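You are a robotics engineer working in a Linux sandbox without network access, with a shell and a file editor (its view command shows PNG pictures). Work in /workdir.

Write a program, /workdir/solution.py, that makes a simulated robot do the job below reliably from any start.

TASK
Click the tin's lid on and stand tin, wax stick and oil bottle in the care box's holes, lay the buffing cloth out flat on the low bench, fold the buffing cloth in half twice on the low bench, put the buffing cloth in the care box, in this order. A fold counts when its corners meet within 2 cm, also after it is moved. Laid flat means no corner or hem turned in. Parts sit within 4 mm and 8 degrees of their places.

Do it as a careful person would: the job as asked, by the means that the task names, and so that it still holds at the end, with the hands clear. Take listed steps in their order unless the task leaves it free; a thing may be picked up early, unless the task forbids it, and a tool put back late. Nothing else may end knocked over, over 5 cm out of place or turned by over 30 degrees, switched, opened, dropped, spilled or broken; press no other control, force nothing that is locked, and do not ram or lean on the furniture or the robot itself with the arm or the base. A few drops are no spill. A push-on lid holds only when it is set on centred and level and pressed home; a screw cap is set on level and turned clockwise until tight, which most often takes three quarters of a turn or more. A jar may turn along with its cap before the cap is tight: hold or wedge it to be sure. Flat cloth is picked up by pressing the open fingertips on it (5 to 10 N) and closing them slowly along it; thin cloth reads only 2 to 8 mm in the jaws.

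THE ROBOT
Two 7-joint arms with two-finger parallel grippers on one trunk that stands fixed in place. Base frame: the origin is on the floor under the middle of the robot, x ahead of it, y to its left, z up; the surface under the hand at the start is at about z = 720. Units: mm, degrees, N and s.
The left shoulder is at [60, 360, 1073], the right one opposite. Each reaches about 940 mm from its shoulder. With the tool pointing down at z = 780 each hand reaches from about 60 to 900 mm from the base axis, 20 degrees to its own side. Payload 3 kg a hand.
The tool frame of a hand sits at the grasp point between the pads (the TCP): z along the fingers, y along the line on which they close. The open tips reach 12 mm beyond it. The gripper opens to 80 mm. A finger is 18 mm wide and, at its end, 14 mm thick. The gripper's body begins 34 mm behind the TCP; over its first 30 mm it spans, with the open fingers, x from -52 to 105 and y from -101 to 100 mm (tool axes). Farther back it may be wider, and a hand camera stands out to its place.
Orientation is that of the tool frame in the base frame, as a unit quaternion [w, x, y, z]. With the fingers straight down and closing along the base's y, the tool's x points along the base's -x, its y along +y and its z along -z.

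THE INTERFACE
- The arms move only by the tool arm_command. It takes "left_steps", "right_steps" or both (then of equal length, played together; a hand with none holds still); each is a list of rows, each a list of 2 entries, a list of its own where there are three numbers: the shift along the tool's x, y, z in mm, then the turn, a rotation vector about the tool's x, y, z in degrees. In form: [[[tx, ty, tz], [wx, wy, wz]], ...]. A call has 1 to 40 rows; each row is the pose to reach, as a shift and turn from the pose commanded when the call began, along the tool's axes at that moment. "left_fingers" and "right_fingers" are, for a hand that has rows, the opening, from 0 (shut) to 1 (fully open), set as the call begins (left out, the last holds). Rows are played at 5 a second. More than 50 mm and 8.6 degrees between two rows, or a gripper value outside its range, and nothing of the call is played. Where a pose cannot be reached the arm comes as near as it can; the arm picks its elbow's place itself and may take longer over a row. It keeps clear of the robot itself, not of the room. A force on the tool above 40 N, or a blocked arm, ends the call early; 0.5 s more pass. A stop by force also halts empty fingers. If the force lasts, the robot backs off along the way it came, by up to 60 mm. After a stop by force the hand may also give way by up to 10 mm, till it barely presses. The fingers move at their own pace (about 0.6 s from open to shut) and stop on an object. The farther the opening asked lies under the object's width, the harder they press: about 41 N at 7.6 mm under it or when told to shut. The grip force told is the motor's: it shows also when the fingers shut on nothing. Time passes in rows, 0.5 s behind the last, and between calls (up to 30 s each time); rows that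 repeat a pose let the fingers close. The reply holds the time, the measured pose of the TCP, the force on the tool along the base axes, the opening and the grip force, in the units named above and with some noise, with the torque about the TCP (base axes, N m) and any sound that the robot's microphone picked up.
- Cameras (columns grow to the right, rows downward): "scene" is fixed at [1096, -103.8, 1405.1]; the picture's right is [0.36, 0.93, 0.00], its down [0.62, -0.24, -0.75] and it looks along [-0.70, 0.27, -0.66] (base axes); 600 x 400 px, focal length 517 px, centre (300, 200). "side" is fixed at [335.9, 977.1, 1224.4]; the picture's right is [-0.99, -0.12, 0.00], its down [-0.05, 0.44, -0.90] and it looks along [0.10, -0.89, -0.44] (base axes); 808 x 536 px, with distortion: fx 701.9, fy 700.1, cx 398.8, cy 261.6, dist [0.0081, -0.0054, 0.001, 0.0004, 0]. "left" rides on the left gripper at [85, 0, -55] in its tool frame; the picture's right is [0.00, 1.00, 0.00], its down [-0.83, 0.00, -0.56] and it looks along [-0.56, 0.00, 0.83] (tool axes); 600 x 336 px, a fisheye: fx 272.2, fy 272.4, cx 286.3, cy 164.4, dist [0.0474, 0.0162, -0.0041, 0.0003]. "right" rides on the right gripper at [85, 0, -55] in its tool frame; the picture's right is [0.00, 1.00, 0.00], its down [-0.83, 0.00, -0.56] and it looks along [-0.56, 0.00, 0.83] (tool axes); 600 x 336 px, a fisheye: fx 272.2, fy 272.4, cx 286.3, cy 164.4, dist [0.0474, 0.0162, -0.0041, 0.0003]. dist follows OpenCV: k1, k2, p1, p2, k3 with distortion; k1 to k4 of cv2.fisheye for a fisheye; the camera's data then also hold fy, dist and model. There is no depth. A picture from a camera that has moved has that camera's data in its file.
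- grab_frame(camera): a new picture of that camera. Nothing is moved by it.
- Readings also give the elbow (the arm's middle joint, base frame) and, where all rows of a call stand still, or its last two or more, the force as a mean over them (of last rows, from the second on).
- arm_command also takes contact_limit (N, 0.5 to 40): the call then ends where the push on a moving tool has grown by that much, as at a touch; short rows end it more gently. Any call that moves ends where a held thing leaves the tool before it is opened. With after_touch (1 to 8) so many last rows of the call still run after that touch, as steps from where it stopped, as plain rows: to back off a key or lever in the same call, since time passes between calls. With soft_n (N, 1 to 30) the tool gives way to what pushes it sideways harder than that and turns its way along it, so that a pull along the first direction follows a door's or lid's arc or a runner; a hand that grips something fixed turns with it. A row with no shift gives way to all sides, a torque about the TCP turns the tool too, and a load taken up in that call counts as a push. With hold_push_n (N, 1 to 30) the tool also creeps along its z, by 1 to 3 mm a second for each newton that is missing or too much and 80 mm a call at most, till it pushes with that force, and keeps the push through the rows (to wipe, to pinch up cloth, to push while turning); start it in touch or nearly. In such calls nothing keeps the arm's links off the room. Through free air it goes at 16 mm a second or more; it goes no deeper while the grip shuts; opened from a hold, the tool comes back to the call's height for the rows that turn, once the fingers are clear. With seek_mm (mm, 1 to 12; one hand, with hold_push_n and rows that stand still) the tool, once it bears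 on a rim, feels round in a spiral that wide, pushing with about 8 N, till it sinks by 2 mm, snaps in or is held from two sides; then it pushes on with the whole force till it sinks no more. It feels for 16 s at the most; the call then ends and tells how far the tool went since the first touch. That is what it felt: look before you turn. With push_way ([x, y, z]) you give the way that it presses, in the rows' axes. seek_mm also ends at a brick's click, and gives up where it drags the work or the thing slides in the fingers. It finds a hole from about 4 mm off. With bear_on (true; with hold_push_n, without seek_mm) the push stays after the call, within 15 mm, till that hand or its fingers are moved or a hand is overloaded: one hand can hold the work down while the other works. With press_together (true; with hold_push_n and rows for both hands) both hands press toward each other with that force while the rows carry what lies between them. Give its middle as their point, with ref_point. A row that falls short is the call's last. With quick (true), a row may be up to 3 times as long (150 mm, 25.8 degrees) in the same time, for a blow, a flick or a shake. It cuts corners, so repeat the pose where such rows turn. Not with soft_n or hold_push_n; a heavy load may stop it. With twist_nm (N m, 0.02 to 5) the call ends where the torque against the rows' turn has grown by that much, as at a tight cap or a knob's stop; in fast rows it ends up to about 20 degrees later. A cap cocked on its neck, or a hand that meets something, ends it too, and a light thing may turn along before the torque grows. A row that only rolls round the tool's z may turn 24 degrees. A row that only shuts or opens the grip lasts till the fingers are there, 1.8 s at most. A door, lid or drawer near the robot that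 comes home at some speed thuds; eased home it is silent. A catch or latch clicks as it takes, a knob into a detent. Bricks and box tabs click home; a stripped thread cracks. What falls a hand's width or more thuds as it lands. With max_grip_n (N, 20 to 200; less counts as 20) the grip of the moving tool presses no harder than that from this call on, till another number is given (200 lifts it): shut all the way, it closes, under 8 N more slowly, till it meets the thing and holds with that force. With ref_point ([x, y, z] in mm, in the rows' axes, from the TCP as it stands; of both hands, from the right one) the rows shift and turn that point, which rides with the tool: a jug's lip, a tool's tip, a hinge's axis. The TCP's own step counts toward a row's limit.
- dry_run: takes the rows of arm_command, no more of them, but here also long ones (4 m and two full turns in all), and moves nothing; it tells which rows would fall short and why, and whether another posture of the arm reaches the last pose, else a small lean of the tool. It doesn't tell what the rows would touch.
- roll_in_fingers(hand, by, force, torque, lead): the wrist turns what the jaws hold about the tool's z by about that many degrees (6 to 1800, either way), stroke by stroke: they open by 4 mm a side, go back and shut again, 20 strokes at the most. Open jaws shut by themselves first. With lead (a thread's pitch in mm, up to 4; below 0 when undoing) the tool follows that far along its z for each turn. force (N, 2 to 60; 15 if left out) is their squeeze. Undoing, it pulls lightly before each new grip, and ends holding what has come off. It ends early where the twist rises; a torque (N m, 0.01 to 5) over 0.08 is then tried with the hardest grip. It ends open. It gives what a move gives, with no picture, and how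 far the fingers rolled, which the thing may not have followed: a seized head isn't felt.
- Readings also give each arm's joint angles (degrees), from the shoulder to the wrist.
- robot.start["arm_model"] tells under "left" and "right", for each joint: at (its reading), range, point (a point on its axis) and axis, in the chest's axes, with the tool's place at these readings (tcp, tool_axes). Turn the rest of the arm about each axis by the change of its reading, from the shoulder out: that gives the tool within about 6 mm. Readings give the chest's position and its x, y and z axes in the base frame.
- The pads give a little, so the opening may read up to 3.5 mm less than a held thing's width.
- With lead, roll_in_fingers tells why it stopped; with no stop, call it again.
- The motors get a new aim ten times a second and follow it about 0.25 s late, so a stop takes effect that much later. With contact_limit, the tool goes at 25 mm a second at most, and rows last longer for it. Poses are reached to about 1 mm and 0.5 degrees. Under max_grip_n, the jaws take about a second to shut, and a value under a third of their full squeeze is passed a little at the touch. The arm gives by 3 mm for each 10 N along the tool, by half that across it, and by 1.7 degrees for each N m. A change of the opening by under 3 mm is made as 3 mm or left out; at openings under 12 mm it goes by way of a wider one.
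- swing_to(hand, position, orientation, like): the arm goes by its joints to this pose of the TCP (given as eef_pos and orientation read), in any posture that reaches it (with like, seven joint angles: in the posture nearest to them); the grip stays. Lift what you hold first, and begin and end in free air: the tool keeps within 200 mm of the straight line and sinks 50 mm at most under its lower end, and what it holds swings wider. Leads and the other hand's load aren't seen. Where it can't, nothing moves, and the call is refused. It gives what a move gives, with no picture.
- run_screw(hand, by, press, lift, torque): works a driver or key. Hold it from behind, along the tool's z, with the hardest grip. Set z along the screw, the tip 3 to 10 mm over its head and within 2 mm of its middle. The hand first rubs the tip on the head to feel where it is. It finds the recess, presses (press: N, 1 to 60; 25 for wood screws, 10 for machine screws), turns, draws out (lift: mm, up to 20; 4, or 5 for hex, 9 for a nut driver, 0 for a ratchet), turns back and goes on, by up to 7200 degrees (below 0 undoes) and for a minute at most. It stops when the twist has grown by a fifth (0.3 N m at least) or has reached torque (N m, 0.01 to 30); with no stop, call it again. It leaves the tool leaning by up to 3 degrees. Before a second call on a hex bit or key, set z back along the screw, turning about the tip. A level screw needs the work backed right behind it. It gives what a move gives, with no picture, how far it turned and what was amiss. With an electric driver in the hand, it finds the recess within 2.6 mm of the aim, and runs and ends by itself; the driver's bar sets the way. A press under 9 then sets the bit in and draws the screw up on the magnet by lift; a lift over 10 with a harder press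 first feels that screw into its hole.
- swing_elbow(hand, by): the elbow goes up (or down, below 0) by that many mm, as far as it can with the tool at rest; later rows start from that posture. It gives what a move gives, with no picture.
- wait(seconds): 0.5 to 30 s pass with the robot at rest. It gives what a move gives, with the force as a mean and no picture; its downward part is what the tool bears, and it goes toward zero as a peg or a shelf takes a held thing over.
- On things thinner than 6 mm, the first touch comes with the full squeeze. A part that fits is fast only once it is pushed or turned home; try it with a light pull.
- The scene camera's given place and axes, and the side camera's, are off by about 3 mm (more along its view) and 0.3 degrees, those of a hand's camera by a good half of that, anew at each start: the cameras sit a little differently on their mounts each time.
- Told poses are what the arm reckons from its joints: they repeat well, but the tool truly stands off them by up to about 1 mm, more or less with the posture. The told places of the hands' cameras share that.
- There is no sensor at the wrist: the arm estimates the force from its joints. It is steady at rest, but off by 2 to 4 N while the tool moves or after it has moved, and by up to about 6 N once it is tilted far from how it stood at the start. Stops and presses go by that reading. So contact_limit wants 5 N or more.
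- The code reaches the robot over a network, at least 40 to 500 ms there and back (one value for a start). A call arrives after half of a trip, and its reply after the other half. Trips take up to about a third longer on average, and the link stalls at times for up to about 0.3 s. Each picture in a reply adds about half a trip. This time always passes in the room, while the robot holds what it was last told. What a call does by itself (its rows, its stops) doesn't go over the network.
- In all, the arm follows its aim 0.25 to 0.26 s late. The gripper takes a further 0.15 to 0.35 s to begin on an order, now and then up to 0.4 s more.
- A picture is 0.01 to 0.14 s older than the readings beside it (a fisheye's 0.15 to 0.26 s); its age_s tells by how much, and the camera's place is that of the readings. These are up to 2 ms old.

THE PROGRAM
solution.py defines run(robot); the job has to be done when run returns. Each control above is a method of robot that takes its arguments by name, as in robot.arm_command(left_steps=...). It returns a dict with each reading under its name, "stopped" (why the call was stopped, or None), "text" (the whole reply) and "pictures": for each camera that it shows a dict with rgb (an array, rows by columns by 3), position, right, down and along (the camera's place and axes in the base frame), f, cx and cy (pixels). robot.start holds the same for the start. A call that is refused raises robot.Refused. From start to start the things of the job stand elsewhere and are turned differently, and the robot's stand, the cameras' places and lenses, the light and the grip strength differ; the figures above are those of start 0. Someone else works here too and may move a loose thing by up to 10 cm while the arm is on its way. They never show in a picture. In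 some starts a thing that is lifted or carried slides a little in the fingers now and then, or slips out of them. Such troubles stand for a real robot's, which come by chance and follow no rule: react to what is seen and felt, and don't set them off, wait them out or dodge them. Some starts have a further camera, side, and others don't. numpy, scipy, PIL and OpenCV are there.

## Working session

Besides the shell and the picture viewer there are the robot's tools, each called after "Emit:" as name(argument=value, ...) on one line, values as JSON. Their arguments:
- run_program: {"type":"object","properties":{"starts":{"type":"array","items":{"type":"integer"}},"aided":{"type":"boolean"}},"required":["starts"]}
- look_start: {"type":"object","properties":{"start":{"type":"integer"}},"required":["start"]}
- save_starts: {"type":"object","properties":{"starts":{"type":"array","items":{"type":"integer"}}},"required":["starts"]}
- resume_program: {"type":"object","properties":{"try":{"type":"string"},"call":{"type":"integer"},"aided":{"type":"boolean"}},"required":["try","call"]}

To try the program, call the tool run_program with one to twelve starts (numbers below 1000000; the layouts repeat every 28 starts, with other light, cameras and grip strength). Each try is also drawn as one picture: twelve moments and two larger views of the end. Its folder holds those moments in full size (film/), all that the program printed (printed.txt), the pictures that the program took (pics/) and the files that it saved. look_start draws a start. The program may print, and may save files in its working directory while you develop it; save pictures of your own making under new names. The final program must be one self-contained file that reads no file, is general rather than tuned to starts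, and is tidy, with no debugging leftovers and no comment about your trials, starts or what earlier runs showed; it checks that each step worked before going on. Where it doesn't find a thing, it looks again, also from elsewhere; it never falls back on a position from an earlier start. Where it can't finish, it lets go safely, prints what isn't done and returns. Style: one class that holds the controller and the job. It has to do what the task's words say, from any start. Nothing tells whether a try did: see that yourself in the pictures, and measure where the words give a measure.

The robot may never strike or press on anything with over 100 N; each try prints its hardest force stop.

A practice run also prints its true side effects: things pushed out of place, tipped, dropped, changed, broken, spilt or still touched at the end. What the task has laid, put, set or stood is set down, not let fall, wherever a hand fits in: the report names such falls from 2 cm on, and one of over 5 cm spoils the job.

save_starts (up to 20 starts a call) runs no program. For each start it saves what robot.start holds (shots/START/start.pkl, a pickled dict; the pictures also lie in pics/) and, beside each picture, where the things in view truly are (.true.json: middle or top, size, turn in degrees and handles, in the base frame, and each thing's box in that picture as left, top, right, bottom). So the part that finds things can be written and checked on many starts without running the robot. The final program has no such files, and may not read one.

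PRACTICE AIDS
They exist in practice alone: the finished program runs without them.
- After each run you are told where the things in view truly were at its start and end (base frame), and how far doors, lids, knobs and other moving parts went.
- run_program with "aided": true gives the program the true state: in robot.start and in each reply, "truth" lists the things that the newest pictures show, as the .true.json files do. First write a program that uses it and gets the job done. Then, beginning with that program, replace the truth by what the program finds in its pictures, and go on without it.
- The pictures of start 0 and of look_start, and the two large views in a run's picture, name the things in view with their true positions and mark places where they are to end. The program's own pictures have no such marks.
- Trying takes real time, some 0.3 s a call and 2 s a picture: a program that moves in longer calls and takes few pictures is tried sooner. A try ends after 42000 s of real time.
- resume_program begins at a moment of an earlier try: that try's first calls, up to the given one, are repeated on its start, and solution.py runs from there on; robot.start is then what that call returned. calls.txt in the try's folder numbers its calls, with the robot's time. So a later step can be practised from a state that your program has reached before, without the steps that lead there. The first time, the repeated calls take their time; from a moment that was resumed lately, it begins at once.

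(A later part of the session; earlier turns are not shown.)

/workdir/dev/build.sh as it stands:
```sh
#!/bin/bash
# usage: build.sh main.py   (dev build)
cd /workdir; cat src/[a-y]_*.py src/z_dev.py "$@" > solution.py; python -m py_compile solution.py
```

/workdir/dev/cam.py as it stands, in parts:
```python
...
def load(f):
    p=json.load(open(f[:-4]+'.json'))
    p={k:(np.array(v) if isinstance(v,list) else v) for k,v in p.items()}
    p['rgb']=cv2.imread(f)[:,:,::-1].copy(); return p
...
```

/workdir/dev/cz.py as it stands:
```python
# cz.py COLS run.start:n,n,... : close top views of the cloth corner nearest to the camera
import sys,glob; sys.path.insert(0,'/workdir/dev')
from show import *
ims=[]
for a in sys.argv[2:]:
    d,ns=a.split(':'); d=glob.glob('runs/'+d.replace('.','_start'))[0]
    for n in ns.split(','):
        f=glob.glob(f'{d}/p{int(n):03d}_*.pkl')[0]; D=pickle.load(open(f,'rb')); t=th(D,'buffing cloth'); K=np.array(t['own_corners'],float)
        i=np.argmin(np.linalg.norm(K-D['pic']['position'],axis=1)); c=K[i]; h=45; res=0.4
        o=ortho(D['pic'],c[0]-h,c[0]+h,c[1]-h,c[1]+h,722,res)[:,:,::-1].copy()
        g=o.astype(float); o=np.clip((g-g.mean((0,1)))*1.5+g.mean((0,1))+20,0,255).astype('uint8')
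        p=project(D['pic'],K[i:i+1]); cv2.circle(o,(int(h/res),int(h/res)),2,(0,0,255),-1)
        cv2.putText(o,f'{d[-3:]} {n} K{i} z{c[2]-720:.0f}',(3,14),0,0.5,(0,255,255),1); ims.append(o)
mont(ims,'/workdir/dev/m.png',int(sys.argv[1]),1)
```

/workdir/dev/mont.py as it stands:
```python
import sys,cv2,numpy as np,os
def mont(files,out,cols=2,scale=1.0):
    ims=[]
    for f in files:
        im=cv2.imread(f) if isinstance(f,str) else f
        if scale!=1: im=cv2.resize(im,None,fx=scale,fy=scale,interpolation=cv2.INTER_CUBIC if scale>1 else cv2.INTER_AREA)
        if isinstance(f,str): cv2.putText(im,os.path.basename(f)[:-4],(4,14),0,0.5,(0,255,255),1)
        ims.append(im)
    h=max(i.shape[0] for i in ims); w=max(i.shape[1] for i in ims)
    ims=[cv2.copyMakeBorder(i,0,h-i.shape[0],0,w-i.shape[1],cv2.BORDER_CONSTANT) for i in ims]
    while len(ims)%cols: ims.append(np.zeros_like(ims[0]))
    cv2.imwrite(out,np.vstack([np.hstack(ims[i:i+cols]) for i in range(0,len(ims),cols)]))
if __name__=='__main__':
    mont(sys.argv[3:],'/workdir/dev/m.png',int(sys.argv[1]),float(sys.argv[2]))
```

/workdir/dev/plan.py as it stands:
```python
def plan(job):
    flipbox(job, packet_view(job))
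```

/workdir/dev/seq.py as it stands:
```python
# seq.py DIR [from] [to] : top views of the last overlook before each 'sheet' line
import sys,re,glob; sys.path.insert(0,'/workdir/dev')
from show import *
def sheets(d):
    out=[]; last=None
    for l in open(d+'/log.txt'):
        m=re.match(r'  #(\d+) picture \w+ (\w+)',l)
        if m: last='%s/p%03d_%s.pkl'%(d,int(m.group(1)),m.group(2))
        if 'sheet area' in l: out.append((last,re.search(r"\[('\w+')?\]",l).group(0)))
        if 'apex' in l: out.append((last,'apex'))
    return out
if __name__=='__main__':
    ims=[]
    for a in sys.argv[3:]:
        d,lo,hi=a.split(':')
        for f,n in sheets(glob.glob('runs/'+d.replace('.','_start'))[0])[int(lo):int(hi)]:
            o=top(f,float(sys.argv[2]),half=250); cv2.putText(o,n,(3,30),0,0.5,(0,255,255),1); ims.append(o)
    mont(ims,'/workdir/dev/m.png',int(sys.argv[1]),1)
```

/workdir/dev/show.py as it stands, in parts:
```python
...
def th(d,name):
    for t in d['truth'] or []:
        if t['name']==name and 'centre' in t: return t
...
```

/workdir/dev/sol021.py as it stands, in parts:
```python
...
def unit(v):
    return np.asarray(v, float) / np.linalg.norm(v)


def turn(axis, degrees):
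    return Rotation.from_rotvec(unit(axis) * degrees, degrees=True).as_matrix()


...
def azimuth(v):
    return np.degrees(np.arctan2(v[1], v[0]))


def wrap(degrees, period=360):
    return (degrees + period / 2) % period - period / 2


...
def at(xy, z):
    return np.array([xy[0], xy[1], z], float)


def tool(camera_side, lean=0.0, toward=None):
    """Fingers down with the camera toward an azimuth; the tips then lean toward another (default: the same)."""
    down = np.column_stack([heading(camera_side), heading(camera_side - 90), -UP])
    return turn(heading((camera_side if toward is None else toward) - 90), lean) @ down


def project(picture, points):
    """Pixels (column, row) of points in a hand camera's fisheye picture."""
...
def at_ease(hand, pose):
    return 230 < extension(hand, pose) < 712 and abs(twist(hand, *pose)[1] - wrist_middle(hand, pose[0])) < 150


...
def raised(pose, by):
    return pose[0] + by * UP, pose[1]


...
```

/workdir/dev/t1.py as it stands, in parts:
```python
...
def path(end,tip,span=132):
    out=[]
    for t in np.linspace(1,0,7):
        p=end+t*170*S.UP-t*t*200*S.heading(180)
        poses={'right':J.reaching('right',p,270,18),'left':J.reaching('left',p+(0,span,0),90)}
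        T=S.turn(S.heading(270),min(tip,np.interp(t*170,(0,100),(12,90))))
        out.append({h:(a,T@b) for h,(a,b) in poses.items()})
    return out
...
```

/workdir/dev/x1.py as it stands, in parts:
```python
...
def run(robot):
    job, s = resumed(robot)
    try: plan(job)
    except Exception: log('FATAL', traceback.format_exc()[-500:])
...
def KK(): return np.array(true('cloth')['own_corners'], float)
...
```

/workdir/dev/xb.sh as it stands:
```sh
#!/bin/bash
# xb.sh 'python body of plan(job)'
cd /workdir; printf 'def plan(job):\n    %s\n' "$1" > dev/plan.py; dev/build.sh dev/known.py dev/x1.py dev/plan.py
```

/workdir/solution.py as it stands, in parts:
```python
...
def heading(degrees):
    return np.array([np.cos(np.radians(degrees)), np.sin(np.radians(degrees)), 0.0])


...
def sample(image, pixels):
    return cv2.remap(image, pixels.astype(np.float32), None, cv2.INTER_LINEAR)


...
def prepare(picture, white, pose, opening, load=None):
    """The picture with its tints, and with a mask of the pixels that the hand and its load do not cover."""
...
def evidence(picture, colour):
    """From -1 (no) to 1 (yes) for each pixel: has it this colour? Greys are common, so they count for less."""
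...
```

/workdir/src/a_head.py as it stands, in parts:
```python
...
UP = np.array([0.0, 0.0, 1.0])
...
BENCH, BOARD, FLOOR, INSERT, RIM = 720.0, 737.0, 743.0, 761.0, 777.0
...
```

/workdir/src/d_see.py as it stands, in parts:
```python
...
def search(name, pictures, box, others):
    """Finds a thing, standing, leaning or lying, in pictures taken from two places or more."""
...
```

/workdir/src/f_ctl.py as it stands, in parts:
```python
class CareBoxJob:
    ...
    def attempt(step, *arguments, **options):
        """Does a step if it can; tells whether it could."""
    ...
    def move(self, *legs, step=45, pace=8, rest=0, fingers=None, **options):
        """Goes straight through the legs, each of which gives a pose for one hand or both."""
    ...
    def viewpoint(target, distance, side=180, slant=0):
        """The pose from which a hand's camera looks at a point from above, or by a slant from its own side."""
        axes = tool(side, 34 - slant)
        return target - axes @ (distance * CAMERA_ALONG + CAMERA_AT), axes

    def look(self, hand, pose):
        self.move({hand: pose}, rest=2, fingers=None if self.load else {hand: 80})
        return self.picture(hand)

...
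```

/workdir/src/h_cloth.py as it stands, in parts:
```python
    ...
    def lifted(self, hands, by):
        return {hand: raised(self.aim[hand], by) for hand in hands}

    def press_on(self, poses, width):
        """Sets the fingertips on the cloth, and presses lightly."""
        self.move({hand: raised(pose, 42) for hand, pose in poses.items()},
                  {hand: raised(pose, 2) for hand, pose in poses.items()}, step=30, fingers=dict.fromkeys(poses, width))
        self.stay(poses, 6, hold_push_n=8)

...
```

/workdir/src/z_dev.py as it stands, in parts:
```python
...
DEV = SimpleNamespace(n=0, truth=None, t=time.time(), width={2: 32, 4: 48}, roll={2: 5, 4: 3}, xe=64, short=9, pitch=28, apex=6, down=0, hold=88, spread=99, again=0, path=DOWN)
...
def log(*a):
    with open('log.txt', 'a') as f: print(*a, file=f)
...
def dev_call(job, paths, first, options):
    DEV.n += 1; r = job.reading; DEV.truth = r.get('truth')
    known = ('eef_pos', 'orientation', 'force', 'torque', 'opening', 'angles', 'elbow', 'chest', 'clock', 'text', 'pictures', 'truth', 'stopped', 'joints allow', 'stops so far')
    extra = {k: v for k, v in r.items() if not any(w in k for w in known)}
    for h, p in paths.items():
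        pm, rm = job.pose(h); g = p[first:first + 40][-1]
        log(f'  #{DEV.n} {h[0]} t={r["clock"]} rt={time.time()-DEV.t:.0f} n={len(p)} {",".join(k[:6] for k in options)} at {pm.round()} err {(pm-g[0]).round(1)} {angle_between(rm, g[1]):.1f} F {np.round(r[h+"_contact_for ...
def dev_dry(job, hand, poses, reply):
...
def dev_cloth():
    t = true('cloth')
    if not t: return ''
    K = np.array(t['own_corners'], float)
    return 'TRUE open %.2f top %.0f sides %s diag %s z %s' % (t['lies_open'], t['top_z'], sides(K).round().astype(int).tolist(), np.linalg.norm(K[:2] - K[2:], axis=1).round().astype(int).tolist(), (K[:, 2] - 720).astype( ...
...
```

View /workdir/dev/m.png

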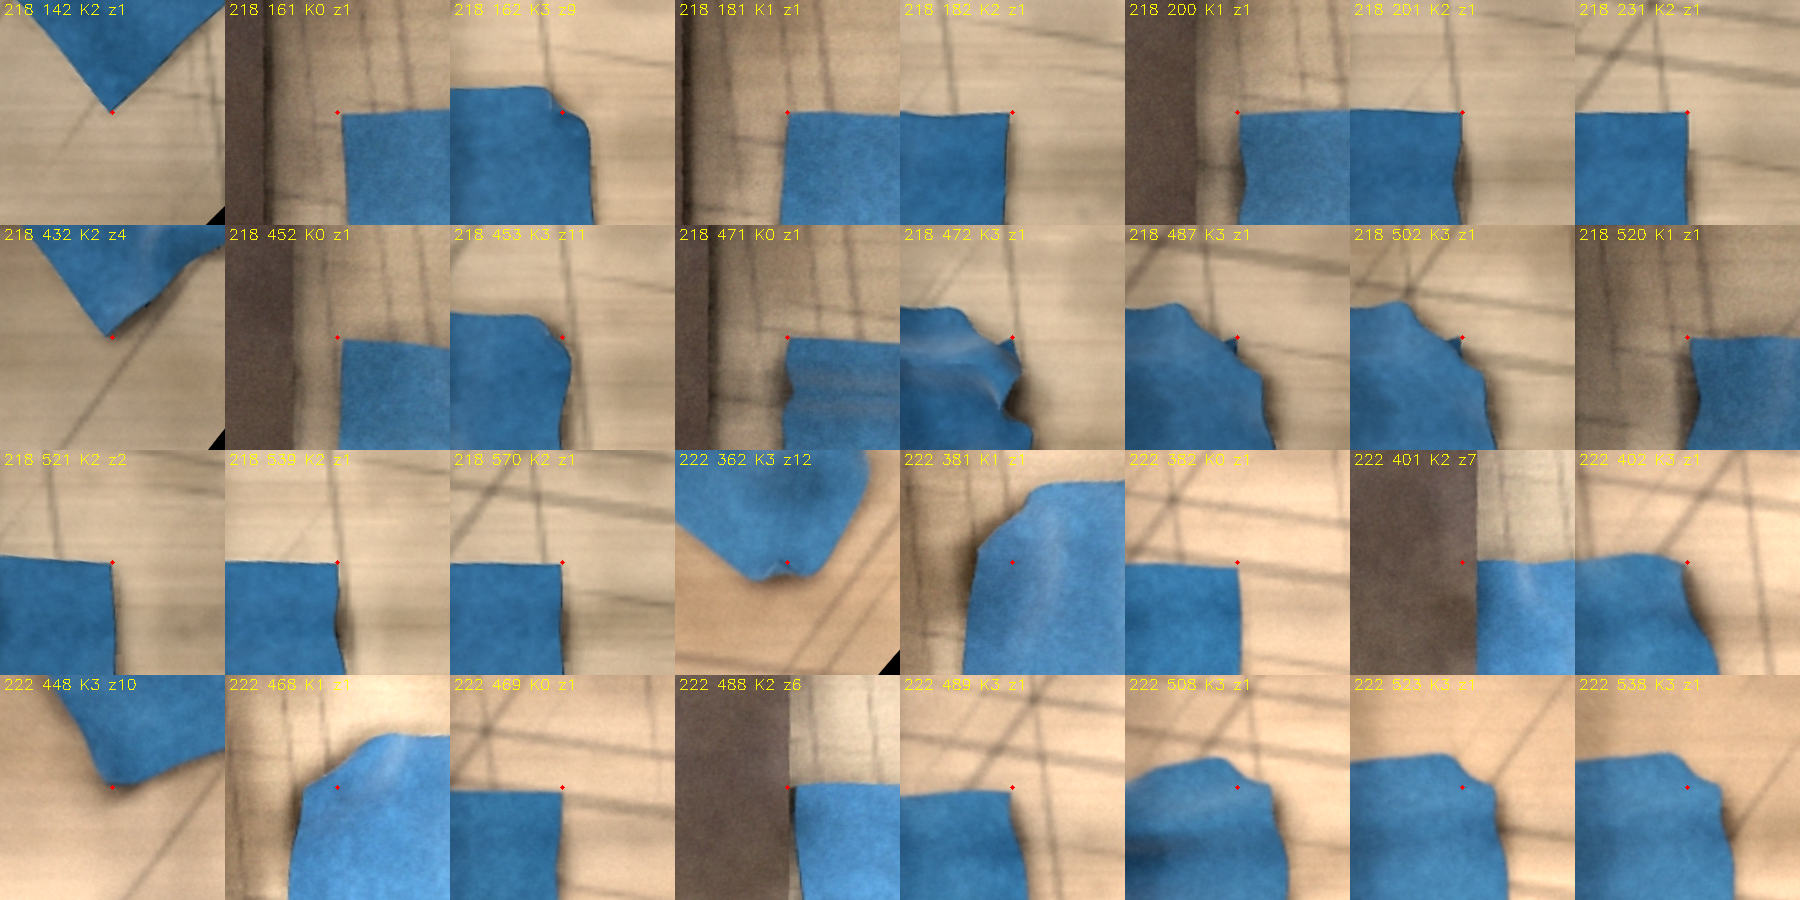

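```bash
cd /workdir && cat > dev/touch.py <<'EOF'
# touch.py DIR last : at each picture, each own corner's distance to a hand that holds cloth
import sys,glob,pickle,numpy as np
for a in sys.argv[1:]:
    d,hi=a.split(':'); d=glob.glob('runs/'+d.replace('.','_start'))[0]; print(d); prev=None
    for f in sorted(glob.glob(d+'/p*.pkl')):
        n=int(f.split('/p')[-1][:3])
        if n>int(hi): break
        D=pickle.load(open(f,'rb')); L=D['last']
        t=[t for t in D['truth'] or [] if t['name']=='buffing cloth' and 'centre' in t]
        if not t: continue
        K=np.array(t[0]['own_corners'],float); s=''
        for h in ('left','right'):
            if 1<L[h+'_opening']<16 and not D['load']: s+=f" {h} op {L[h+'_opening']} d {np.linalg.norm(K-L[h+'_eef_pos'],axis=1).round().astype(int).tolist()}"
        name=f.split('/')[-1][5:-4]
        if s and name!=prev: print('  ',n,name,s)
        prev=name
EOF
python dev/touch.py 022.218:165 022.222:385 022.196:380; grep -n "pinched" runs/022_start218/log.txt | head -3; grep -m3 "  cloth" runs/022_start218/log.txt; grep -m3 "  cloth" runs/022_start222/log.txt;  grep -m3 "  cloth" runs/022_start196/log.txt
```

```text
runs/022_start218
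   124 catch_lowest_corner  left op 2.0 d [213, 349, 328, 152]
   140 take_next_corner  right op 1.2 d [261, 38, 330, 304]
   142 look_at_hems  right op 1.2 d [261, 37, 330, 304]
runs/022_start222
   278 catch_lowest_corner  left op 4.3 d [209, 303, 212, 89]
   294 take_next_corner  right op 1.9 d [270, 26, 281, 204]
   296 look_at_hems  right op 1.9 d [270, 26, 281, 204]
   344 catch_lowest_corner  left op 2.8 d [118, 237, 253, 230]
   360 take_next_corner  right op 2.5 d [189, 245, 19, 273]
   362 look_at_hems  right op 2.5 d [189, 245, 20, 273]
runs/022_start196
   218 catch_lowest_corner  left op 2.4 d [246, 236, 203, 138]
   234 take_next_corner  right op 1.8 d [16, 262, 217, 124]
   257 catch_lowest_corner  left op 2.0 d [273, 310, 222, 145]
   273 take_next_corner  right op 2.0 d [272, 15, 267, 145]
   275 look_at_hems  right op 2.0 d [271, 14, 267, 145]
   302 catch_lowest_corner  left op 3.3 d [172, 181, 111, 238]
   317 take_next_corner  right op 2.9 d [265, 224, 250, 7]
   319 look_at_hems  right op 2.9 d [265, 224, 250, 7]
143:    pinched 40.0 [2.0]
183:    pinched 40.0 [2.8]
226:    pinched 40.0 [2.8, 2.8]
     cloth [[509, 401, 723], [531, 249, 721], [625, 105, 721], [460, 233, 722]] top 778.0 open 0.29
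     cloth [[509, 401, 723], [531, 249, 721], [625, 105, 721], [460, 233, 722]] top 778.0 open 0.29
     cloth [[465, 352, 1188], [512, 356, 1053], [449, 347, 1074], [521, 366, 1254]] top 1395.0 open 0.1
     cloth [[455, 403, 722], [526, 311, 721], [597, 211, 721], [429, 284, 748]] top 800.0 open 0.17
     cloth [[455, 403, 722], [526, 311, 721], [597, 211, 721], [429, 284, 748]] top 800.0 open 0.17
     cloth [[453, 394, 1198], [509, 309, 1101], [484, 381, 1190], [444, 282, 1360]] top 1415.0 open 0.11
     cloth [[433, 428, 721], [475, 312, 721], [546, 234, 721], [396, 324, 721]] top 788.0 open 0.22
     cloth [[433, 428, 721], [475, 312, 721], [546, 234, 721], [396, 324, 721]] top 788.0 open 0.22
     cloth [[425, 373, 1161], [494, 333, 1165], [482, 310, 1201], [445, 274, 1290]] top 1402.0 open 0.12
```

```bash
cd /workdir && cat > dev/ck.py <<'EOF'
# ck.py COLS run.start:K:lo:hi ... : raw crops round one own corner in all pictures
import sys,glob; sys.path.insert(0,'/workdir/dev')
from show import *
ims=[]
for a in sys.argv[2:]:
    d,k,lo,hi=a.split(':'); d=glob.glob('runs/'+d.replace('.','_start'))[0]
    for f in sorted(glob.glob(d+'/p*.pkl')):
        n=int(f.split('/p')[-1][:3])
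        if not int(lo)<=n<=int(hi): continue
        D=pickle.load(open(f,'rb')); t=th(D,'buffing cloth')
        if not t: continue
        c=np.array(t['own_corners'],float)[int(k)]; u,v=project(D['pic'],c[None])[0]; dist=np.linalg.norm(c-D['pic']['position'])
        if not (20<u<580 and 15<v<320): continue
        s=200/(100*272/dist); M=np.array([[s,0,100-s*u],[0,s,100-s*v]])
        o=cv2.warpAffine(D['pic']['rgb'][:,:,::-1].copy(),M,(200,200),flags=cv2.INTER_CUBIC); o=(255*(o/255.)**0.75).astype('uint8'); cv2.circle(o,(100,100),2,(0,0,255),-1)
        cv2.putText(o,f'{d[-3:]} {n} K{k} z{c[2]-720:.0f} {f.split("/")[-1][5:9]}',(3,14),0,0.45,(0,255,255),1); ims.append(o)
mont(ims,'/workdir/dev/m.png',int(sys.argv[1]),1)
EOF
python dev/ck.py 9 022.218:3:0:163 022.222:3:255:363
python - <<'EOF'
import glob,re
seen={}
for d in sorted(glob.glob('/workdir/runs/0[12]*')):
    s=int(d.split('start')[1])
    try: L=open(d+'/log.txt').read()
    except: continue
    m=re.search(r'cloth (\[\[.*?\]\]) top (\S+)',L)
    if m and s%28 in (0,22,26,2): print(s%28,d[-12:],m.group(1),m.group(2))
EOF
```

```text
0 /011_start84 [[433, 428, 721], [475, 312, 721], [546, 234, 721], [396, 324, 721]] 788.0
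2 /011_start86 [[466, 628, 721], [497, 487, 721], [589, 458, 774], [418, 545, 721]] 786.0
0 014_start112 [[433, 428, 721], [475, 312, 721], [546, 234, 721], [396, 324, 721]] 788.0
0 015_start140 [[433, 428, 721], [475, 312, 721], [546, 234, 721], [396, 324, 721]] 788.0
2 015_start142 [[466, 627, 721], [498, 487, 721], [589, 458, 774], [418, 545, 721]] 786.0
22 015_start162 [[509, 401, 723], [531, 249, 721], [625, 105, 721], [460, 233, 722]] 778.0
0 021_start168 [[433, 428, 721], [475, 312, 721], [546, 234, 721], [396, 324, 721]] 788.0
2 021_start170 [[466, 627, 721], [498, 487, 721], [589, 458, 774], [418, 545, 721]] 786.0
0 022_start196 [[433, 428, 721], [475, 312, 721], [546, 234, 721], [396, 324, 721]] 788.0
2 022_start198 [[466, 627, 721], [498, 487, 721], [589, 458, 774], [418, 545, 721]] 786.0
22 022_start218 [[509, 401, 723], [531, 249, 721], [625, 105, 721], [460, 233, 722]] 778.0
26 022_start222 [[455, 403, 722], [526, 311, 721], [597, 211, 721], [429, 284, 748]] 800.0
```

View /workdir/dev/m.png

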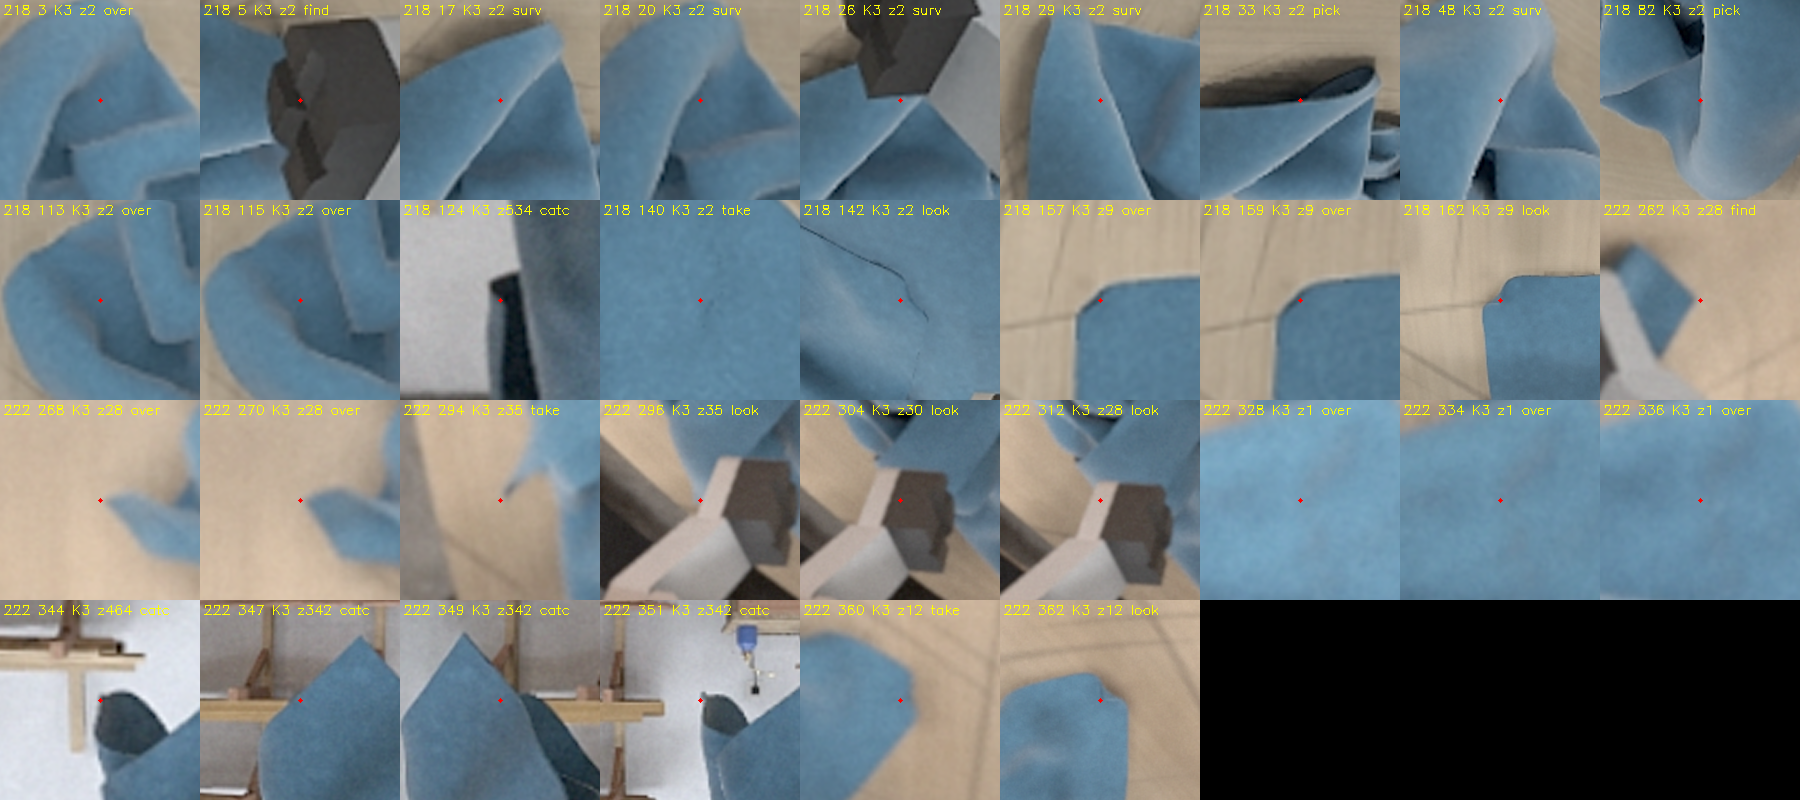

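```bash
cd /workdir && sed -n '/#328 picture/,/#344 picture/p' runs/022_start222/log.txt | cut -c1-150; echo; sed -n '/#115 picture/,/#124 picture/p' runs/022_start218/log.txt | cut -c1-150; grep -E "sheet area|== flat" runs/015_start162/log.txt | cut -c1-140 | head -20
```

```text
  #328 picture left overlook 
     cloth [[629, 240, 726], [335, 192, 724], [569, 168, 721], [631, 269, 721]] top 775.0 open 0.33
  #329 l t=601.3 rt=2021 n=6  at [ 544.  116. 1099.] err [ 1.7  9.1 -0.2] 0.2 F [ 1. -0.  1.] op 80.0 J [-16, 18, 60, 101, -38, 96, -40]  {'left hand 
ERROR an arm fell short
  #330 l t=602.6 rt=2024 n=2  at [ 544.  116. 1099.] err [0. 0. 0.] 0.1 F [ 2. -0.  1.] op 80.0 J [-16, 18, 60, 101, -38, 96, -40]  
  #330 r t=602.6 rt=2024 n=2  at [ 528.  -92. 1000.] err [-0.3  0.1  0.2] 0.2 F [-1. -1. -0.] op 59.8 J [27, 4, 2, 125, 0, 51, -50]  
  #331 r t=605.3 rt=2030 n=9  at [ 430. -151. 1019.] err [ 0.4 -0.5 -1.2] 0.5 F [-0. -1.  0.] op 59.8 J [27, -18, 3, 146, 1, 51, -52]  
  #331 l t=605.3 rt=2030 n=9  at [ 551.  207. 1098.] err [ 0.2 -0.4 -0.5] 0.4 F [ 1. -1.  1.] op 80.0 J [-35, -11, 50, 122, 9, 65, -79]  
  #332 l t=608.3 rt=2036 n=1 swing at [576. 200. 999.] err [ 0.1  0.4 -0.7] 0.4 F [-1.  0.  1.] op 80.0 J [29, 4, -12, 125, 1, 51, -14]  
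  #333 l t=612.1 rt=2044 n=14  at [ 571.  240. 1098.] err [-0.2 -1.   0.7] 0.4 F [ 1. -1. -0.] op 80.0 J [32, 2, -8, 113, -31, 81, -57]  
  #334 picture left overlook 
     cloth [[629, 240, 726], [335, 192, 724], [569, 168, 721], [631, 269, 721]] top 775.0 open 0.33
  #335 l t=614.9 rt=2051 n=6  at [ 541.  106. 1099.] err [-1.4 -1.   0.1] 0.3 F [ 2. -0.  0.] op 80.0 J [38, 10, -1, 102, -26, 90, -48]  
  #336 picture left overlook 
     cloth [[629, 240, 726], [335, 192, 724], [569, 168, 721], [631, 269, 721]] top 775.0 open 0.33
  sheet area 0.33 [ 16. 358. 152. 360.] stray 46 [] TRUE open 0.33 top 775 sides [298, 235, 119, 29] diag [94, 306] z [6, 4, 1, 1]
    corner [334. 197.] angle 35 [4.8 9.3]
    corner [335. 210.] angle 41 [16.2  3.2]
   chose 0 gap 8.0 side 109
    handle [541. 233.] taken [529. 270.]
  #338 l t=618.4 rt=2059 n=7  at [530. 271. 901.] err [0.1 0.9 1.4] 0.5 F [-0. -1.  0.] op 80.0 J [22, 5, -11, 142, 1, 33, -62]  
  #339 l t=620.7 rt=2068 n=7  at [530. 272. 738.] err [0.8 1.4 1. ] 0.5 F [ 1. -0.  2.] op 40.0 J [19, 31, -6, 138, 13, 12, -70]  
  #340 l t=622.9 rt=2087 n=6 hold_p at [530. 271. 735.] err [ 1.1  1.  -2. ] 0.6 F [0. 0. 7.] op 40.0 J [19, 31, -6, 137, 13, 12, -70]  
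  #341 l t=624.6 rt=2104 n=2 hold_p at [531. 271. 735.] err [ 0.1 -0.5 -0.1] 0.3 F [ 0. -1.  8.] op 2.8 J [18, 31, -5, 137, 13, 12, -71]  
  #342 l t=625.9 rt=2117 n=2  at [530. 271. 751.] err [-0.5  0.5 -2.2] 0.3 F [ 0. -1. -0.] op 2.8 J [20, 28, -7, 138, 12, 13, -70]  
    pinched 40.0 [2.8]
  #343 l t=630.6 rt=2148 n=18  at [ 480.  350. 1400.] err [-0.1 -0.3  0.3] 0.2 F [-1.  0. -1.] op 2.8 J [24, -16, -17, 85, -5, 110, -84]  
  #343 r t=630.6 rt=2148 n=18  at [ 503.   74. 1120.] err [-0.7 -0.3  1.3] 0.4 F [ 0.  0. -0.] op 79.7 J [40, 1, -4, 121, 71, 49, -105]  
  #344 picture right catch_lowest_corner 

  #115 picture left overlook 
     cloth [[509, 401, 723], [531, 249, 721], [625, 105, 721], [460, 233, 722]] top 778.0 open 0.29
  sheet area 0.30 [301.  29. 312. 126.] stray 91 [] TRUE open 0.29 top 778 sides [154, 172, 209, 175] diag [318, 73] z [3, 1, 1, 2]
    corner [484. 116.] angle 129 [10.4  3.6]
    corner [515. 408.] angle 89 [ 9.5 15.1]
   chose 0 gap 8.0 side 209
    handle [527. 240.] taken [549. 226.]
  #117 l t=198.0 rt=527 n=20  at [548. 226. 900.] err [-0.4  0.1  0.4] 0.4 F [-0. -1.  0.] op 80.0 J [40, 10, -24, 136, 7, 36, 40]  
  #118 l t=200.2 rt=535 n=7  at [548. 226. 738.] err [-0.3  0.1  1.3] 0.5 F [0. 0. 5.] op 40.0 J [30, 34, -12, 131, 22, 17, 28]  
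  #119 l t=202.1 rt=550 n=6 hold_p at [548. 227. 738.] err [-0.3  0.3  0.9] 0.6 F [-0. -1.  7.] op 40.0 J [31, 34, -12, 131, 22, 17, 28]  
  #120 l t=208.0 rt=589 n=2 hold_p at [549. 227. 738.] err [0.3 0.3 0.1] 0.4 F [-0. -0.  8.] op 2.0 J [30, 34, -12, 132, 22, 17, 28]  
  #121 l t=209.2 rt=596 n=2  at [547. 227. 753.] err [-1.6  0.3 -2.9] 0.0 F [ 0. -1. -0.] op 2.0 J [31, 31, -13, 133, 21, 18, 29]  
    pinched 40.0 [2.0]
  #122 l t=215.7 rt=639 n=25  at [ 481.  352. 1400.] err [1.2 1.6 0.4] 0.2 F [ 1. -1. -0.] op 2.0 J [50, -19, -35, 84, -12, 111, -78]  
  #122 r t=215.7 rt=639 n=25  at [ 503.   74. 1119.] err [-0.8 -0.4 -0.1] 0.2 F [-1. -1.  0.] op 80.0 J [33, 1, 3, 121, 70, 49, -105]  
  #123 l t=217.2 rt=651 n=1 elbow at [ 481.  351. 1400.] err [ 0.2 -0.3 -0.1] 0.0 F [ 0. -0. -0.] op 2.0 J [28, -16, -20, 85, -6, 110, -84]  {'left ha
  #124 picture right catch_lowest_corner 
  sheet area 0.29 [300.  28. 307. 120.] stray 92 [] TRUE open 0.29 top 778 sides [154, 172, 209, 175] diag [318, 73] z [3, 1, 1, 2]
  sheet area 0.19 [134. 144. 146. 164.] stray 40 [] TRUE open 0.20 top 782 sides [117, 76, 145, 157] diag [89, 71] z [1, 1, 1, 2]
  sheet area 0.78 [319. 256. 334. 304.] stray 33 ['out'] TRUE open 0.76 top 769 sides [235, 320, 248, 310] diag [431, 360] z [3, 16, 4, 1]
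  sheet area 0.69 [355. 242. 352. 202.] stray 30 ['out'] TRUE open 0.67 top 746 sides [214, 300, 229, 332] diag [407, 361] z [1, 17, 1, 2]
  sheet area 0.27 [  6. 397. 105. 372.] stray 47 [] TRUE open 0.28 top 763 sides [42, 319, 298, 30] diag [292, 66] z [1, 8, 43, 1]
```

```bash
cd /workdir && cat > dev/tangle.py <<'EOF'
import sys,glob,re; sys.path.insert(0,'/workdir/dev'); sys.path.insert(0,'/workdir')
from seq import *
import solution as S
for d in sorted(sum((glob.glob(f'runs/{r}_*') for r in sys.argv[1:]),[])):
    rows=[[] for _ in range(4)]; names=[]
    for f,n in sheets(d):
        D=pickle.load(open(f,'rb')); t=th(D,'buffing cloth')
        if not t or n=='apex' or t['lies_open']<0.5: continue
        L=D['last']; w,x,y,z=L['left_orientation']
        pic=S.prepare(D['pic'],D['white'],(np.array(L['left_eef_pos']),S.Rotation.from_quat([x,y,z,w]).as_matrix()),L['left_opening'],None)
        names.append(f.split('/p')[-1][:3]+(n[2:3] or '-'))
        for k,c in enumerate(np.array(t['own_corners'],float)):
            ring=c+np.array([14*S.heading(a) for a in range(0,360,5)]); ring[:,2]=723
            fr=(S.sample(S.evidence(pic,'cloth'),S.project(pic,ring[None]))>0).mean()
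            rows[k].append('   .' if fr<0.37 else '   #' if fr>0.88 else '%2d/%s'%(fr*100,'u' if c[2]>726 else 'd'))
    if names:
        print(d[5:8],d[-3:],' '.join(names))
        for k,r in enumerate(rows):
            if sum('/' in x for x in r)>=2: print('     K%d'%k,' '.join(r))
EOF
python dev/tangle.py 015 021 022 | cut -c1-170
```

```text
015 140 196o
015 142 179o 282o 305i
015 143 241o 262i 276s
015 145 173o 196i 210s
     K1    . 61/d 48/d
015 146 153o 171i 184s
015 148 134o 156i 170s
015 151 156o 180i 195s
015 152 166o 210o
015 157 193o
015 160 273o
015 162 230o 278o
021 168 211o 230i 247s 376o 395o 412i 429s 534o
     K2 41/d    .    .    # 37/u    .    .    .
021 170 238o 257i 280s 298s 315s 334o 353i 368s 386s 406s 426o 445i 464o 481i
     K0 59/u 41/d    .    .    .    .    .    .    .    . 61/d    .    # 58/d
     K3    . 62/d 62/d 62/d 61/d    # 51/u 52/u 51/u 54/u    #    #    # 41/u
021 171 244o 265i 283s 383o 402i 420s 437s 523o 544o 565o
     K1 47/u    .    .    #    .    .    . 52/u    . 62/d
     K2 73/d    .    .    .    .    .    . 79/d    # 75/d
021 172 297o 316i 333s 348s 365s 562o
021 173 156o 198o 215i 393o 412o 429i 444s 462s 479s 499o 516i 535o
     K0    .    .    . 63/d 56/u    .    .    .    . 58/d 59/d 68/u
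     K1    .    .    .    #    # 45/u 43/u 43/u 44/u 58/d 72/d    #
     K2 75/d 61/d 40/d    #    . 50/d 52/d 54/d 55/d 61/d    . 51/d
     K3    #    # 83/d    .    . 59/d 56/d 54/d 58/d    # 43/u 61/d
021 175 159o 178o 198o 215i 229- 249o 270o 287i 306o 323i 433- 497o
     K0 48/d 70/d 45/u 44/d 40/d 52/d 51/d 41/d 77/u    .    .    #
     K1    . 62/d    # 50/u 48/u 70/d    # 47/u    # 55/d    # 72/d
     K2    #    . 56/d    .    .    . 52/d    . 55/d 52/d 65/d 75/d
     K3    . 87/d 58/d 76/d 63/d    # 61/d 72/d    #    .    #    .
021 177 148o 167i 195s 290o 310o 327i 350s 369s 385s 476o 495o
     K1 73/d    .    . 43/u    .    .    .    .    .    . 50/d
     K2 68/d    .    . 75/d    .    .    .    .    . 58/d    .
021 179 156o 173i 188s 205s
021 180 177o 196o 213i 240o 282o 301o 320i 337s 354s 369s 388o 405i 425o
     K0 40/d    .    . 40/d    .    .    .    .    .    . 47/u    . 50/d
     K1    .    #    # 81/u 50/d    . 76/d 75/d 69/d 70/d    # 37/u 77/d
     K2    .    .    .    #    . 72/d    .    .    .    . 55/d 79/d 73/d
     K3    #    # 45/u    # 72/u 80/d    .    .    .    .    .    . 65/d
021 185 153o 172i 190s 205s 220s 386o 405i 420s 436s 452s 471o 490i
     K1 80/u    .    .    .    .    .    .    .    .    . 73/d    .
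     K2 58/d    .    .    .    . 40/d    .    .    .    .    .    .
021 188 235o 256i 274s 394o 414o 431i 448s 534o
     K0 72/d    .    .    . 52/d    .    . 44/d
     K1    .    .    . 63/u    .    .    . 86/d
     K3    .    .    . 38/u 62/d    .    .    .
021 191 225o 244i 261s 276s 437o 456i 473s 490s 578o
022 196 337o 356o 375i 390s 405s 424o 443i 458s 475s 496o 552o 571o 593o 758o
     K0    . 44/d    .    .    . 55/d 52/d 47/d 47/d 47/d    .    . 44/d    .
     K1 62/d    # 68/u 66/u 69/u 72/u 61/u 47/d 50/d 80/u 59/u 77/d    # 77/d
     K2    .    . 65/d 62/d 59/d 59/d    .    .    .    .    . 48/d    .    .
     K3 52/d    . 84/d 81/d 84/d    # 45/d 37/d 38/d 48/u 50/u    # 54/u    #
022 198 298o 317i 334s 351s 370o 388i 405s 422s 442o 461i 478s 637o 658o 680o 842o 861i 878s
     K0    .    .    .    . 65/d    .    .    .    .    .    .    . 56/d    .    .    .    .
     K1    #    #    #    #    .    .    .    . 50/d    .    .    # 41/u    #    .    .    .
     K2 37/u    .    .    .    . 44/d 50/d 50/d    #    .    . 68/u    . 75/u    .    .    .
     K3    .    .    .    . 84/d    .    .    .    .    .    .    #    . 65/d    #    .    .
022 200 195o 214i 229s 362o 381o 400i 415s 603o 618- 728o 745i
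     K1    .    .    . 55/d 55/d    .    .    .    .    .    .
     K2    .    .    . 43/d    .    .    . 50/d 51/d    .    .
     K3    .    .    . 65/d    .    .    .    .    . 68/u    .
022 202 187o 204i 223o 238o 290o 309o 326i 341s 356s 375o 418o 438o 457i 472s 487s 507o 632o 649i 664s 679s
     K0    .    .    .    .    .    .    .    .    . 65/d 40/d    .    .    .    . 73/d 63/d    .    .    .
     K1    .    .    .    . 77/d    # 56/u 55/u 54/u 76/d 72/d 80/d 48/u 48/u 50/u 69/d 41/u    .    .    .
     K2 48/u    .    #    #    . 56/d    .    .    .    .    . 51/d    .    .    .    .    .    .    .    .
     K3 69/d    #    #    #    # 43/u    .    .    .    # 45/d    .    .    . 37/u    # 38/d 62/u 56/u 55/u
022 204 201o 221i 236s 325o 345i 361s 452o 470i 485s 502s 522o 542o 562i 578s 596s 618o 633- 654o 675i 702o 721o
     K0    .    .    .    .    .    .    . 50/d 52/d 50/d    #    .    .    .    . 65/d 65/d 44/d 51/d 79/u 54/d
     K1    .    .    . 51/d    .    .    #    .    .    .    #    # 81/u 84/u 83/u 54/d 54/d    # 73/u 79/d    #
     K2 44/d    .    .    .    .    . 50/d    .    .    .    . 62/d    .    .    .    .    . 62/d    .    . 55/d
     K3    .    .    .    .    .    .    .    .    .    . 69/d    .    .    .    . 87/d    #    . 38/d    # 72/u
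022 205 150o 170i 188s 205s 281o 299i 317s 336s 512o 532o 552o 603o 613o 623o 668o 688o 707i 726o 781o
     K0    . 38/d    .    . 61/u    .    .    .    .    .    .    .    .    .    . 48/d    .    . 38/u
     K1 84/u    .    .    .    .    .    .    .    #    #    #    #    #    #    #    #    #    # 62/u
     K2    #    .    .    .    .    .    .    . 45/u 40/u 68/u    #    #    #    .    .    . 61/d 86/u
     K3    . 65/d 48/d 50/d    #    .    .    .    # 40/d 76/d 44/u 44/u 44/u 83/d    . 69/d    # 87/u
022 207 153o 170i 187s 349o 369o 386i 401s 416s 435o 452i 469s 484s 503o 520i 538s 554s 646o 665o 684o 726o 745o 764o 784i
     K0    .    .    .    . 47/d    .    .    .    .    .    .    . 56/d    .    .    .    # 61/d    # 59/u    #    .    .
     K1    .    .    .    . 44/d    .    .    .    . 62/d 50/d 56/d    # 48/u 51/u 51/u    .    #    .    . 70/d    .    #
     K2 45/d    .    .    .    . 73/d 43/d 48/d 87/u    .    .    .    . 65/d 59/d 59/d    .    . 56/d 50/d    . 70/d    .
     K3    .    .    .    .    .    .    .    . 52/d    .    .    .    .    .    .    .    # 52/u    #    .    #    # 50/u
022 209 151o 170i 185s 284o 301i 316s 418o 462o 481i 496s 511s 648o 667o 686o 732o 752o 769i
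     K0    .    .    . 37/d    .    . 66/d    .    .    .    .    . 59/d    .    .    .    .
     K1    .    .    .    .    .    .    .    .    .    .    . 47/u 72/u 43/u    #    # 45/d
     K2    .    .    .    .    .    .    # 75/u    .    .    .    .    . 59/d    . 38/u    .
     K3    .    .    .    .    .    .    .    .    .    .    . 38/u 75/d    # 59/u    .    .
022 213 151o 170i 185s 283o 300i 315s 331s 422o 439i 454s 470s
     K0    .    .    . 80/d    .    .    . 73/u    .    .    .
022 216 331o 350o 369o 417o 463o 484o 505i 521s 539s 671o 691o 711i 727s 745s 767o
     K0    .    . 40/d    .    .    .    .    .    .    . 48/d    .    .    .    .
     K1    .    .    # 41/u    .    .    .    .    . 65/d    # 61/u 66/u 69/u 66/d
     K2 65/d    # 66/u    .    . 61/d    .    .    .    .    .    .    .    . 61/d
     K3    #    #    #    # 84/u 66/u    .    .    .    .    .    .    .    . 65/d
022 218 159o 179o 198i 213s 228s 248o 325o 344o 363o 450o 468i 484s 499s 518o 535i 551s 567s 587o 606o 623i 638s 653s 695o 714o 734o 778o 797o 817o
     K0    . 48/d    .    .    .    .    .    . 58/d    .    .    .    . 38/d    .    .    .    . 48/d    .    .    . 58/d    . 66/d    .    . 51/d
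     K1    .    .    .    .    . 69/d    .    #    #    #    . 38/u    .    .    .    .    . 51/d    . 69/d 68/d 68/d 52/u    # 56/u 68/d 66/d 37/d
     K2    .    .    .    .    . 63/d    # 63/u 61/u 79/d    .    .    .    .    .    .    . 66/d    .    .    .    .    # 69/u 41/u    . 61/d    .
     K3 56/u    # 68/d 65/d 68/d 65/u 77/d    # 81/d 45/u 45/d 48/d 48/d    # 40/u 41/u 37/u 44/u    # 38/d 38/d 40/d    . 43/d 45/u 45/d 38/d    #
022 222 379o 398o 419o 466o 486o 505i 520s 535s 554o 650o 667i 682s 697s 717o 736o 818o
     K0    . 38/d    .    . 44/d    .    .    .    .    .    .    .    .    . 54/d    .
     K1    #    # 66/d 68/d    # 69/u 73/u 66/u 62/d    # 52/u 80/u 54/u 62/d    #    #
     K2    .    . 54/u    .    .    .    .    . 43/d 48/d 43/d 40/d 40/d 80/d 65/d    .
     K3 38/u    .    # 66/u    . 61/d 61/d 61/d    #    . 61/d 59/d 61/d    # 55/d    .
```

```bash
cd /workdir
cat dev/state.py | head -40; grep -nE "^ *(21[1-4])\b" runs/022_start218/calls.txt | cut -c1-160; grep -A2 "#213 picture" runs/022_start218/log.txt | cut -c1-170; head -2 runs/022_start218/log.txt | cut -c1-200; grep "^box" runs/022_start218/log.txt
```

```text
"""Writes dev/known.py: what the program knew in earlier tries, for resumed experiments."""
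import re,sys,glob,pickle,numpy as np
K={}
for d in sorted(glob.glob('/workdir/runs/*_start*')):
    if int(d.split('/')[-1][:3])<11: continue
    try: L=open(d+'/log.txt').read()
    except OSError: continue
    b=re.findall(r'^box \[(.*?)\] (\S+) camera \[(.*?)\]',L,re.M)
    if not b: continue
    white={}
    for f in sorted(glob.glob(d+'/p*.pkl')):
        x=pickle.load(open(f,'rb')); h='left' if np.linalg.norm(np.array(x['pic']['position'])-x['last']['left_eef_pos'])<115 else 'right'
        white[h]=np.round(x['white'],4).tolist()
        if len(white)==2: break
    K[int(d.split('start')[1])]=dict(box=[float(v) for v in b[-1][0].split()],yaw=float(b[-1][1]),cam=np.sum([[float(v) for v in e[2].split()] for e in b],0).round(2).tolist(),white=white)
open('/workdir/dev/known.py','w').write('\nKNOWN = '+repr(K)+'''
def resumed(robot):
    import os, re
    s = int(re.search(r'start(\\d+)', os.getcwd()).group(1)); k = KNOWN[s]
    job = CareBoxJob.__new__(CareBoxJob)
    job.robot, job.reading = robot, robot.start
    if 'left_eef_pos' not in robot.start: job.reading = robot.wait(seconds=0.5)
    job.aim = {h: job.pose(h) for h in SHOULDER}
    job.white = {h: np.array(k['white'].get(h, k['white']['left']), np.float32) for h in SHOULDER}
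    job.camera_error = {'left': np.array(k['cam']), 'right': np.zeros(2)}
    job.box = SimpleNamespace(middle=np.array(k['box']), axes=turn(UP, k['yaw'])); job.bench = at(job.box.middle, BENCH)
    job.things = {n: SimpleNamespace(middle=job.seat(n), axes=job.box.axes) for n in HOLES}
    job.load, job.sounds, job.lid_on = None, '', True
    DEV.cloth = 1
    return job, s
''')
print(list(K))
211:211 400.6 s grab_frame
212:212 402.3 s arm_command
213:213 402.6 s grab_frame
214:214 405.9 s arm_command
  #213 picture left overlook 
     cloth [[766, 112, 721], [410, 111, 721], [409, 467, 721], [749, 451, 721]] top 726.0 open 1.0
  sheet area 1.02 [353. 338. 352. 352.] stray 13 ['smooth'] TRUE open 1.00 top 726 sides [356, 356, 340, 339] diag [503, 480] z [1, 1, 1, 1]
  #1 r t=2.6 rt=7 n=1 swing at [ 500. -360. 1100.] err [0.4 0.4 0.2] 0.2 F [ 0. -0.  1.] op 80.0 J [0, -20, 0, 135, 0, 64, 0]  
  #2 l t=5.3 rt=14 n=9  at [ 579.   60. 1108.] err [0.3 0.3 0.2] 0.2 F [0. 0. 0.] op 80.0 J [16, 32, 13, 68, 9, 112, 30]  
box [ 449.6 -180.4    0. ] -0.2 camera [0.3 1.7] contrast 0.76
```

```bash
cd /workdir && cat >> dev/x1.py <<'EOF'
def ideal(k):
    K = KK(); T = K[k - 1] + K[(k + 1) % 4] - K[k - 2]; T[2] = BENCH + 1
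    return T, unit(at(T - K[k - 2], 0))
def closeups(job, k, views=((0, 34), (-70, 58), (70, 58)), note=''):
    T, u = ideal(k)
    for side, slant in views:
        pose = job.viewpoint(T - 18 * u, 100, azimuth(-u) + side, slant)
        if not at_ease('left', pose): pose = job.viewpoint(T - 18 * u, 100, azimuth(-u) + side + 180, slant)
        job.move({'left': raised(pose, 25)}); job.look('left', pose)
    T, u = ideal(k)
    log('  == corner', note, (KK()[k] - T).round(), dev_cloth(), '#%d' % DEV.n)
    return np.linalg.norm(KK()[k] - T) < 6
def spread_out(job, k, start=50, roll=3, N=10, width=80, stride=16, skew=0):
    T, u = ideal(k); u = turn(UP, skew) @ u; side = 135 + wrap(azimuth(u) + 90 - 135, 180)
    axes = tool(side, roll, azimuth(u)); point = at(T - start * u, BENCH + 14)
    job.move({'left': (at(point, 800), axes)}, fingers={'left': 0})
    job.press_on({'left': (point, axes)}, 0)
    for o in np.arange(stride, width + 1, stride):
        job.attempt(job.move, {'left': (at(point + o / 2 * u, job.aim['left'][0][2]), axes)}, fingers={'left': float(o)}, hold_push_n=N)
    job.move(job.lifted(['left'], 40), step=15)
EOF
dev/xb.sh 'job.picture("left"); closeups(job, 3)
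    for v in (dict(), dict(N=20), dict(skew=40, start=45), dict(skew=-40, start=45)):
        spread_out(job, 3, **v)
        if closeups(job, 3, ((0, 34),), v): break'
```

```text
(no output)
```

Emit:
resume_program(try="022_start218", call=213, aided=true)

```text
start 218: the program ran to its end; ended at 498 s after 58 calls; force stops 0; side effects: none; picture: runs/048_start218/film.png
truly, at the start (base frame, mm): polish tin middle [300.0, 46.0, 748.0], turned -30.0 degrees; wax stick middle [495.0, 38.0, 768.0], turned -82.0 degrees; oil bottle middle [550.0, 38.0, 783.0], turned -90.0 degrees; polish lid middle [438.0, 38.0, 743.0], turned -90.0 degrees; buffing cloth middle [521.0, 255.0, 736.0], its own corners [[509.0, 401.0, 723.0], [531.0, 249.0, 721.0], [625.0, 105.0, 721.0], [460.0, 233.0, 722.0]], 29% lying open; low bench top [582.0, 240.0, 720.0], turned -90.0 degrees; care box top [450.0, -219.0, 743.0], turned -90.0 degrees; care box middle [450.0, -180.0, 757.0], turned -90.0 degrees; care kit board middle [450.0, -130.0, 735.0], turned -90.0 degrees
truly, at the end (base frame, mm): polish tin middle [387.0, -63.0, 760.0], turned -158.0 degrees; wax stick middle [460.0, -64.0, 774.0], turned -90.0 degrees; oil bottle middle [522.0, -64.0, 789.0], turned -90.0 degrees; polish lid middle [387.0, -63.0, 775.0], turned -112.0 degrees; buffing cloth middle [591.0, 293.0, 721.0], its own corners [[768.0, 114.0, 721.0], [414.0, 116.0, 721.0], [416.0, 472.0, 721.0], [752.0, 456.0, 721.0]], 99% lying open; low bench top [582.0, 240.0, 720.0], turned -90.0 degrees; care box top [450.0, -219.0, 743.0], turned -90.0 degrees; orange t-shirt middle [774.0, 719.0, 763.0], its own corners (two of the hem, then the upper outer ends) [[684.0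, 695.0, 723.0], [780.0, 730.0, 722.0], [687.0, 609.0, 729.0], [707.0, 776.0, 721.0]], the middle of its top edge [877.0, 688.0, 722.0], 12% lying open; care box middle [450.0, -180.0, 757.0], turned -90.0 degrees; care kit board middle [450.0, -130.0, 735.0], turned -90.0 degrees; vent leaflet middle [669.0, 350.0, 463.0], turned -90.0 degrees; folded orange t-shirt middle [470.0, 711.0, 749.0], turned -89.0 degrees; folded orange t-shirt middle [476.0, 703.0, 729.0], turned -91.0 degrees
truly, parts that move: first castor wheel turns from 0 (shut) to 360 (open) degrees: -0 at the start, -0 to -0 on the way, -0 at the end; first castor fork turns from 0 (shut) to 360 (open) degrees: 0 at the start, 0 to 0 on the way, 0 at the end
```

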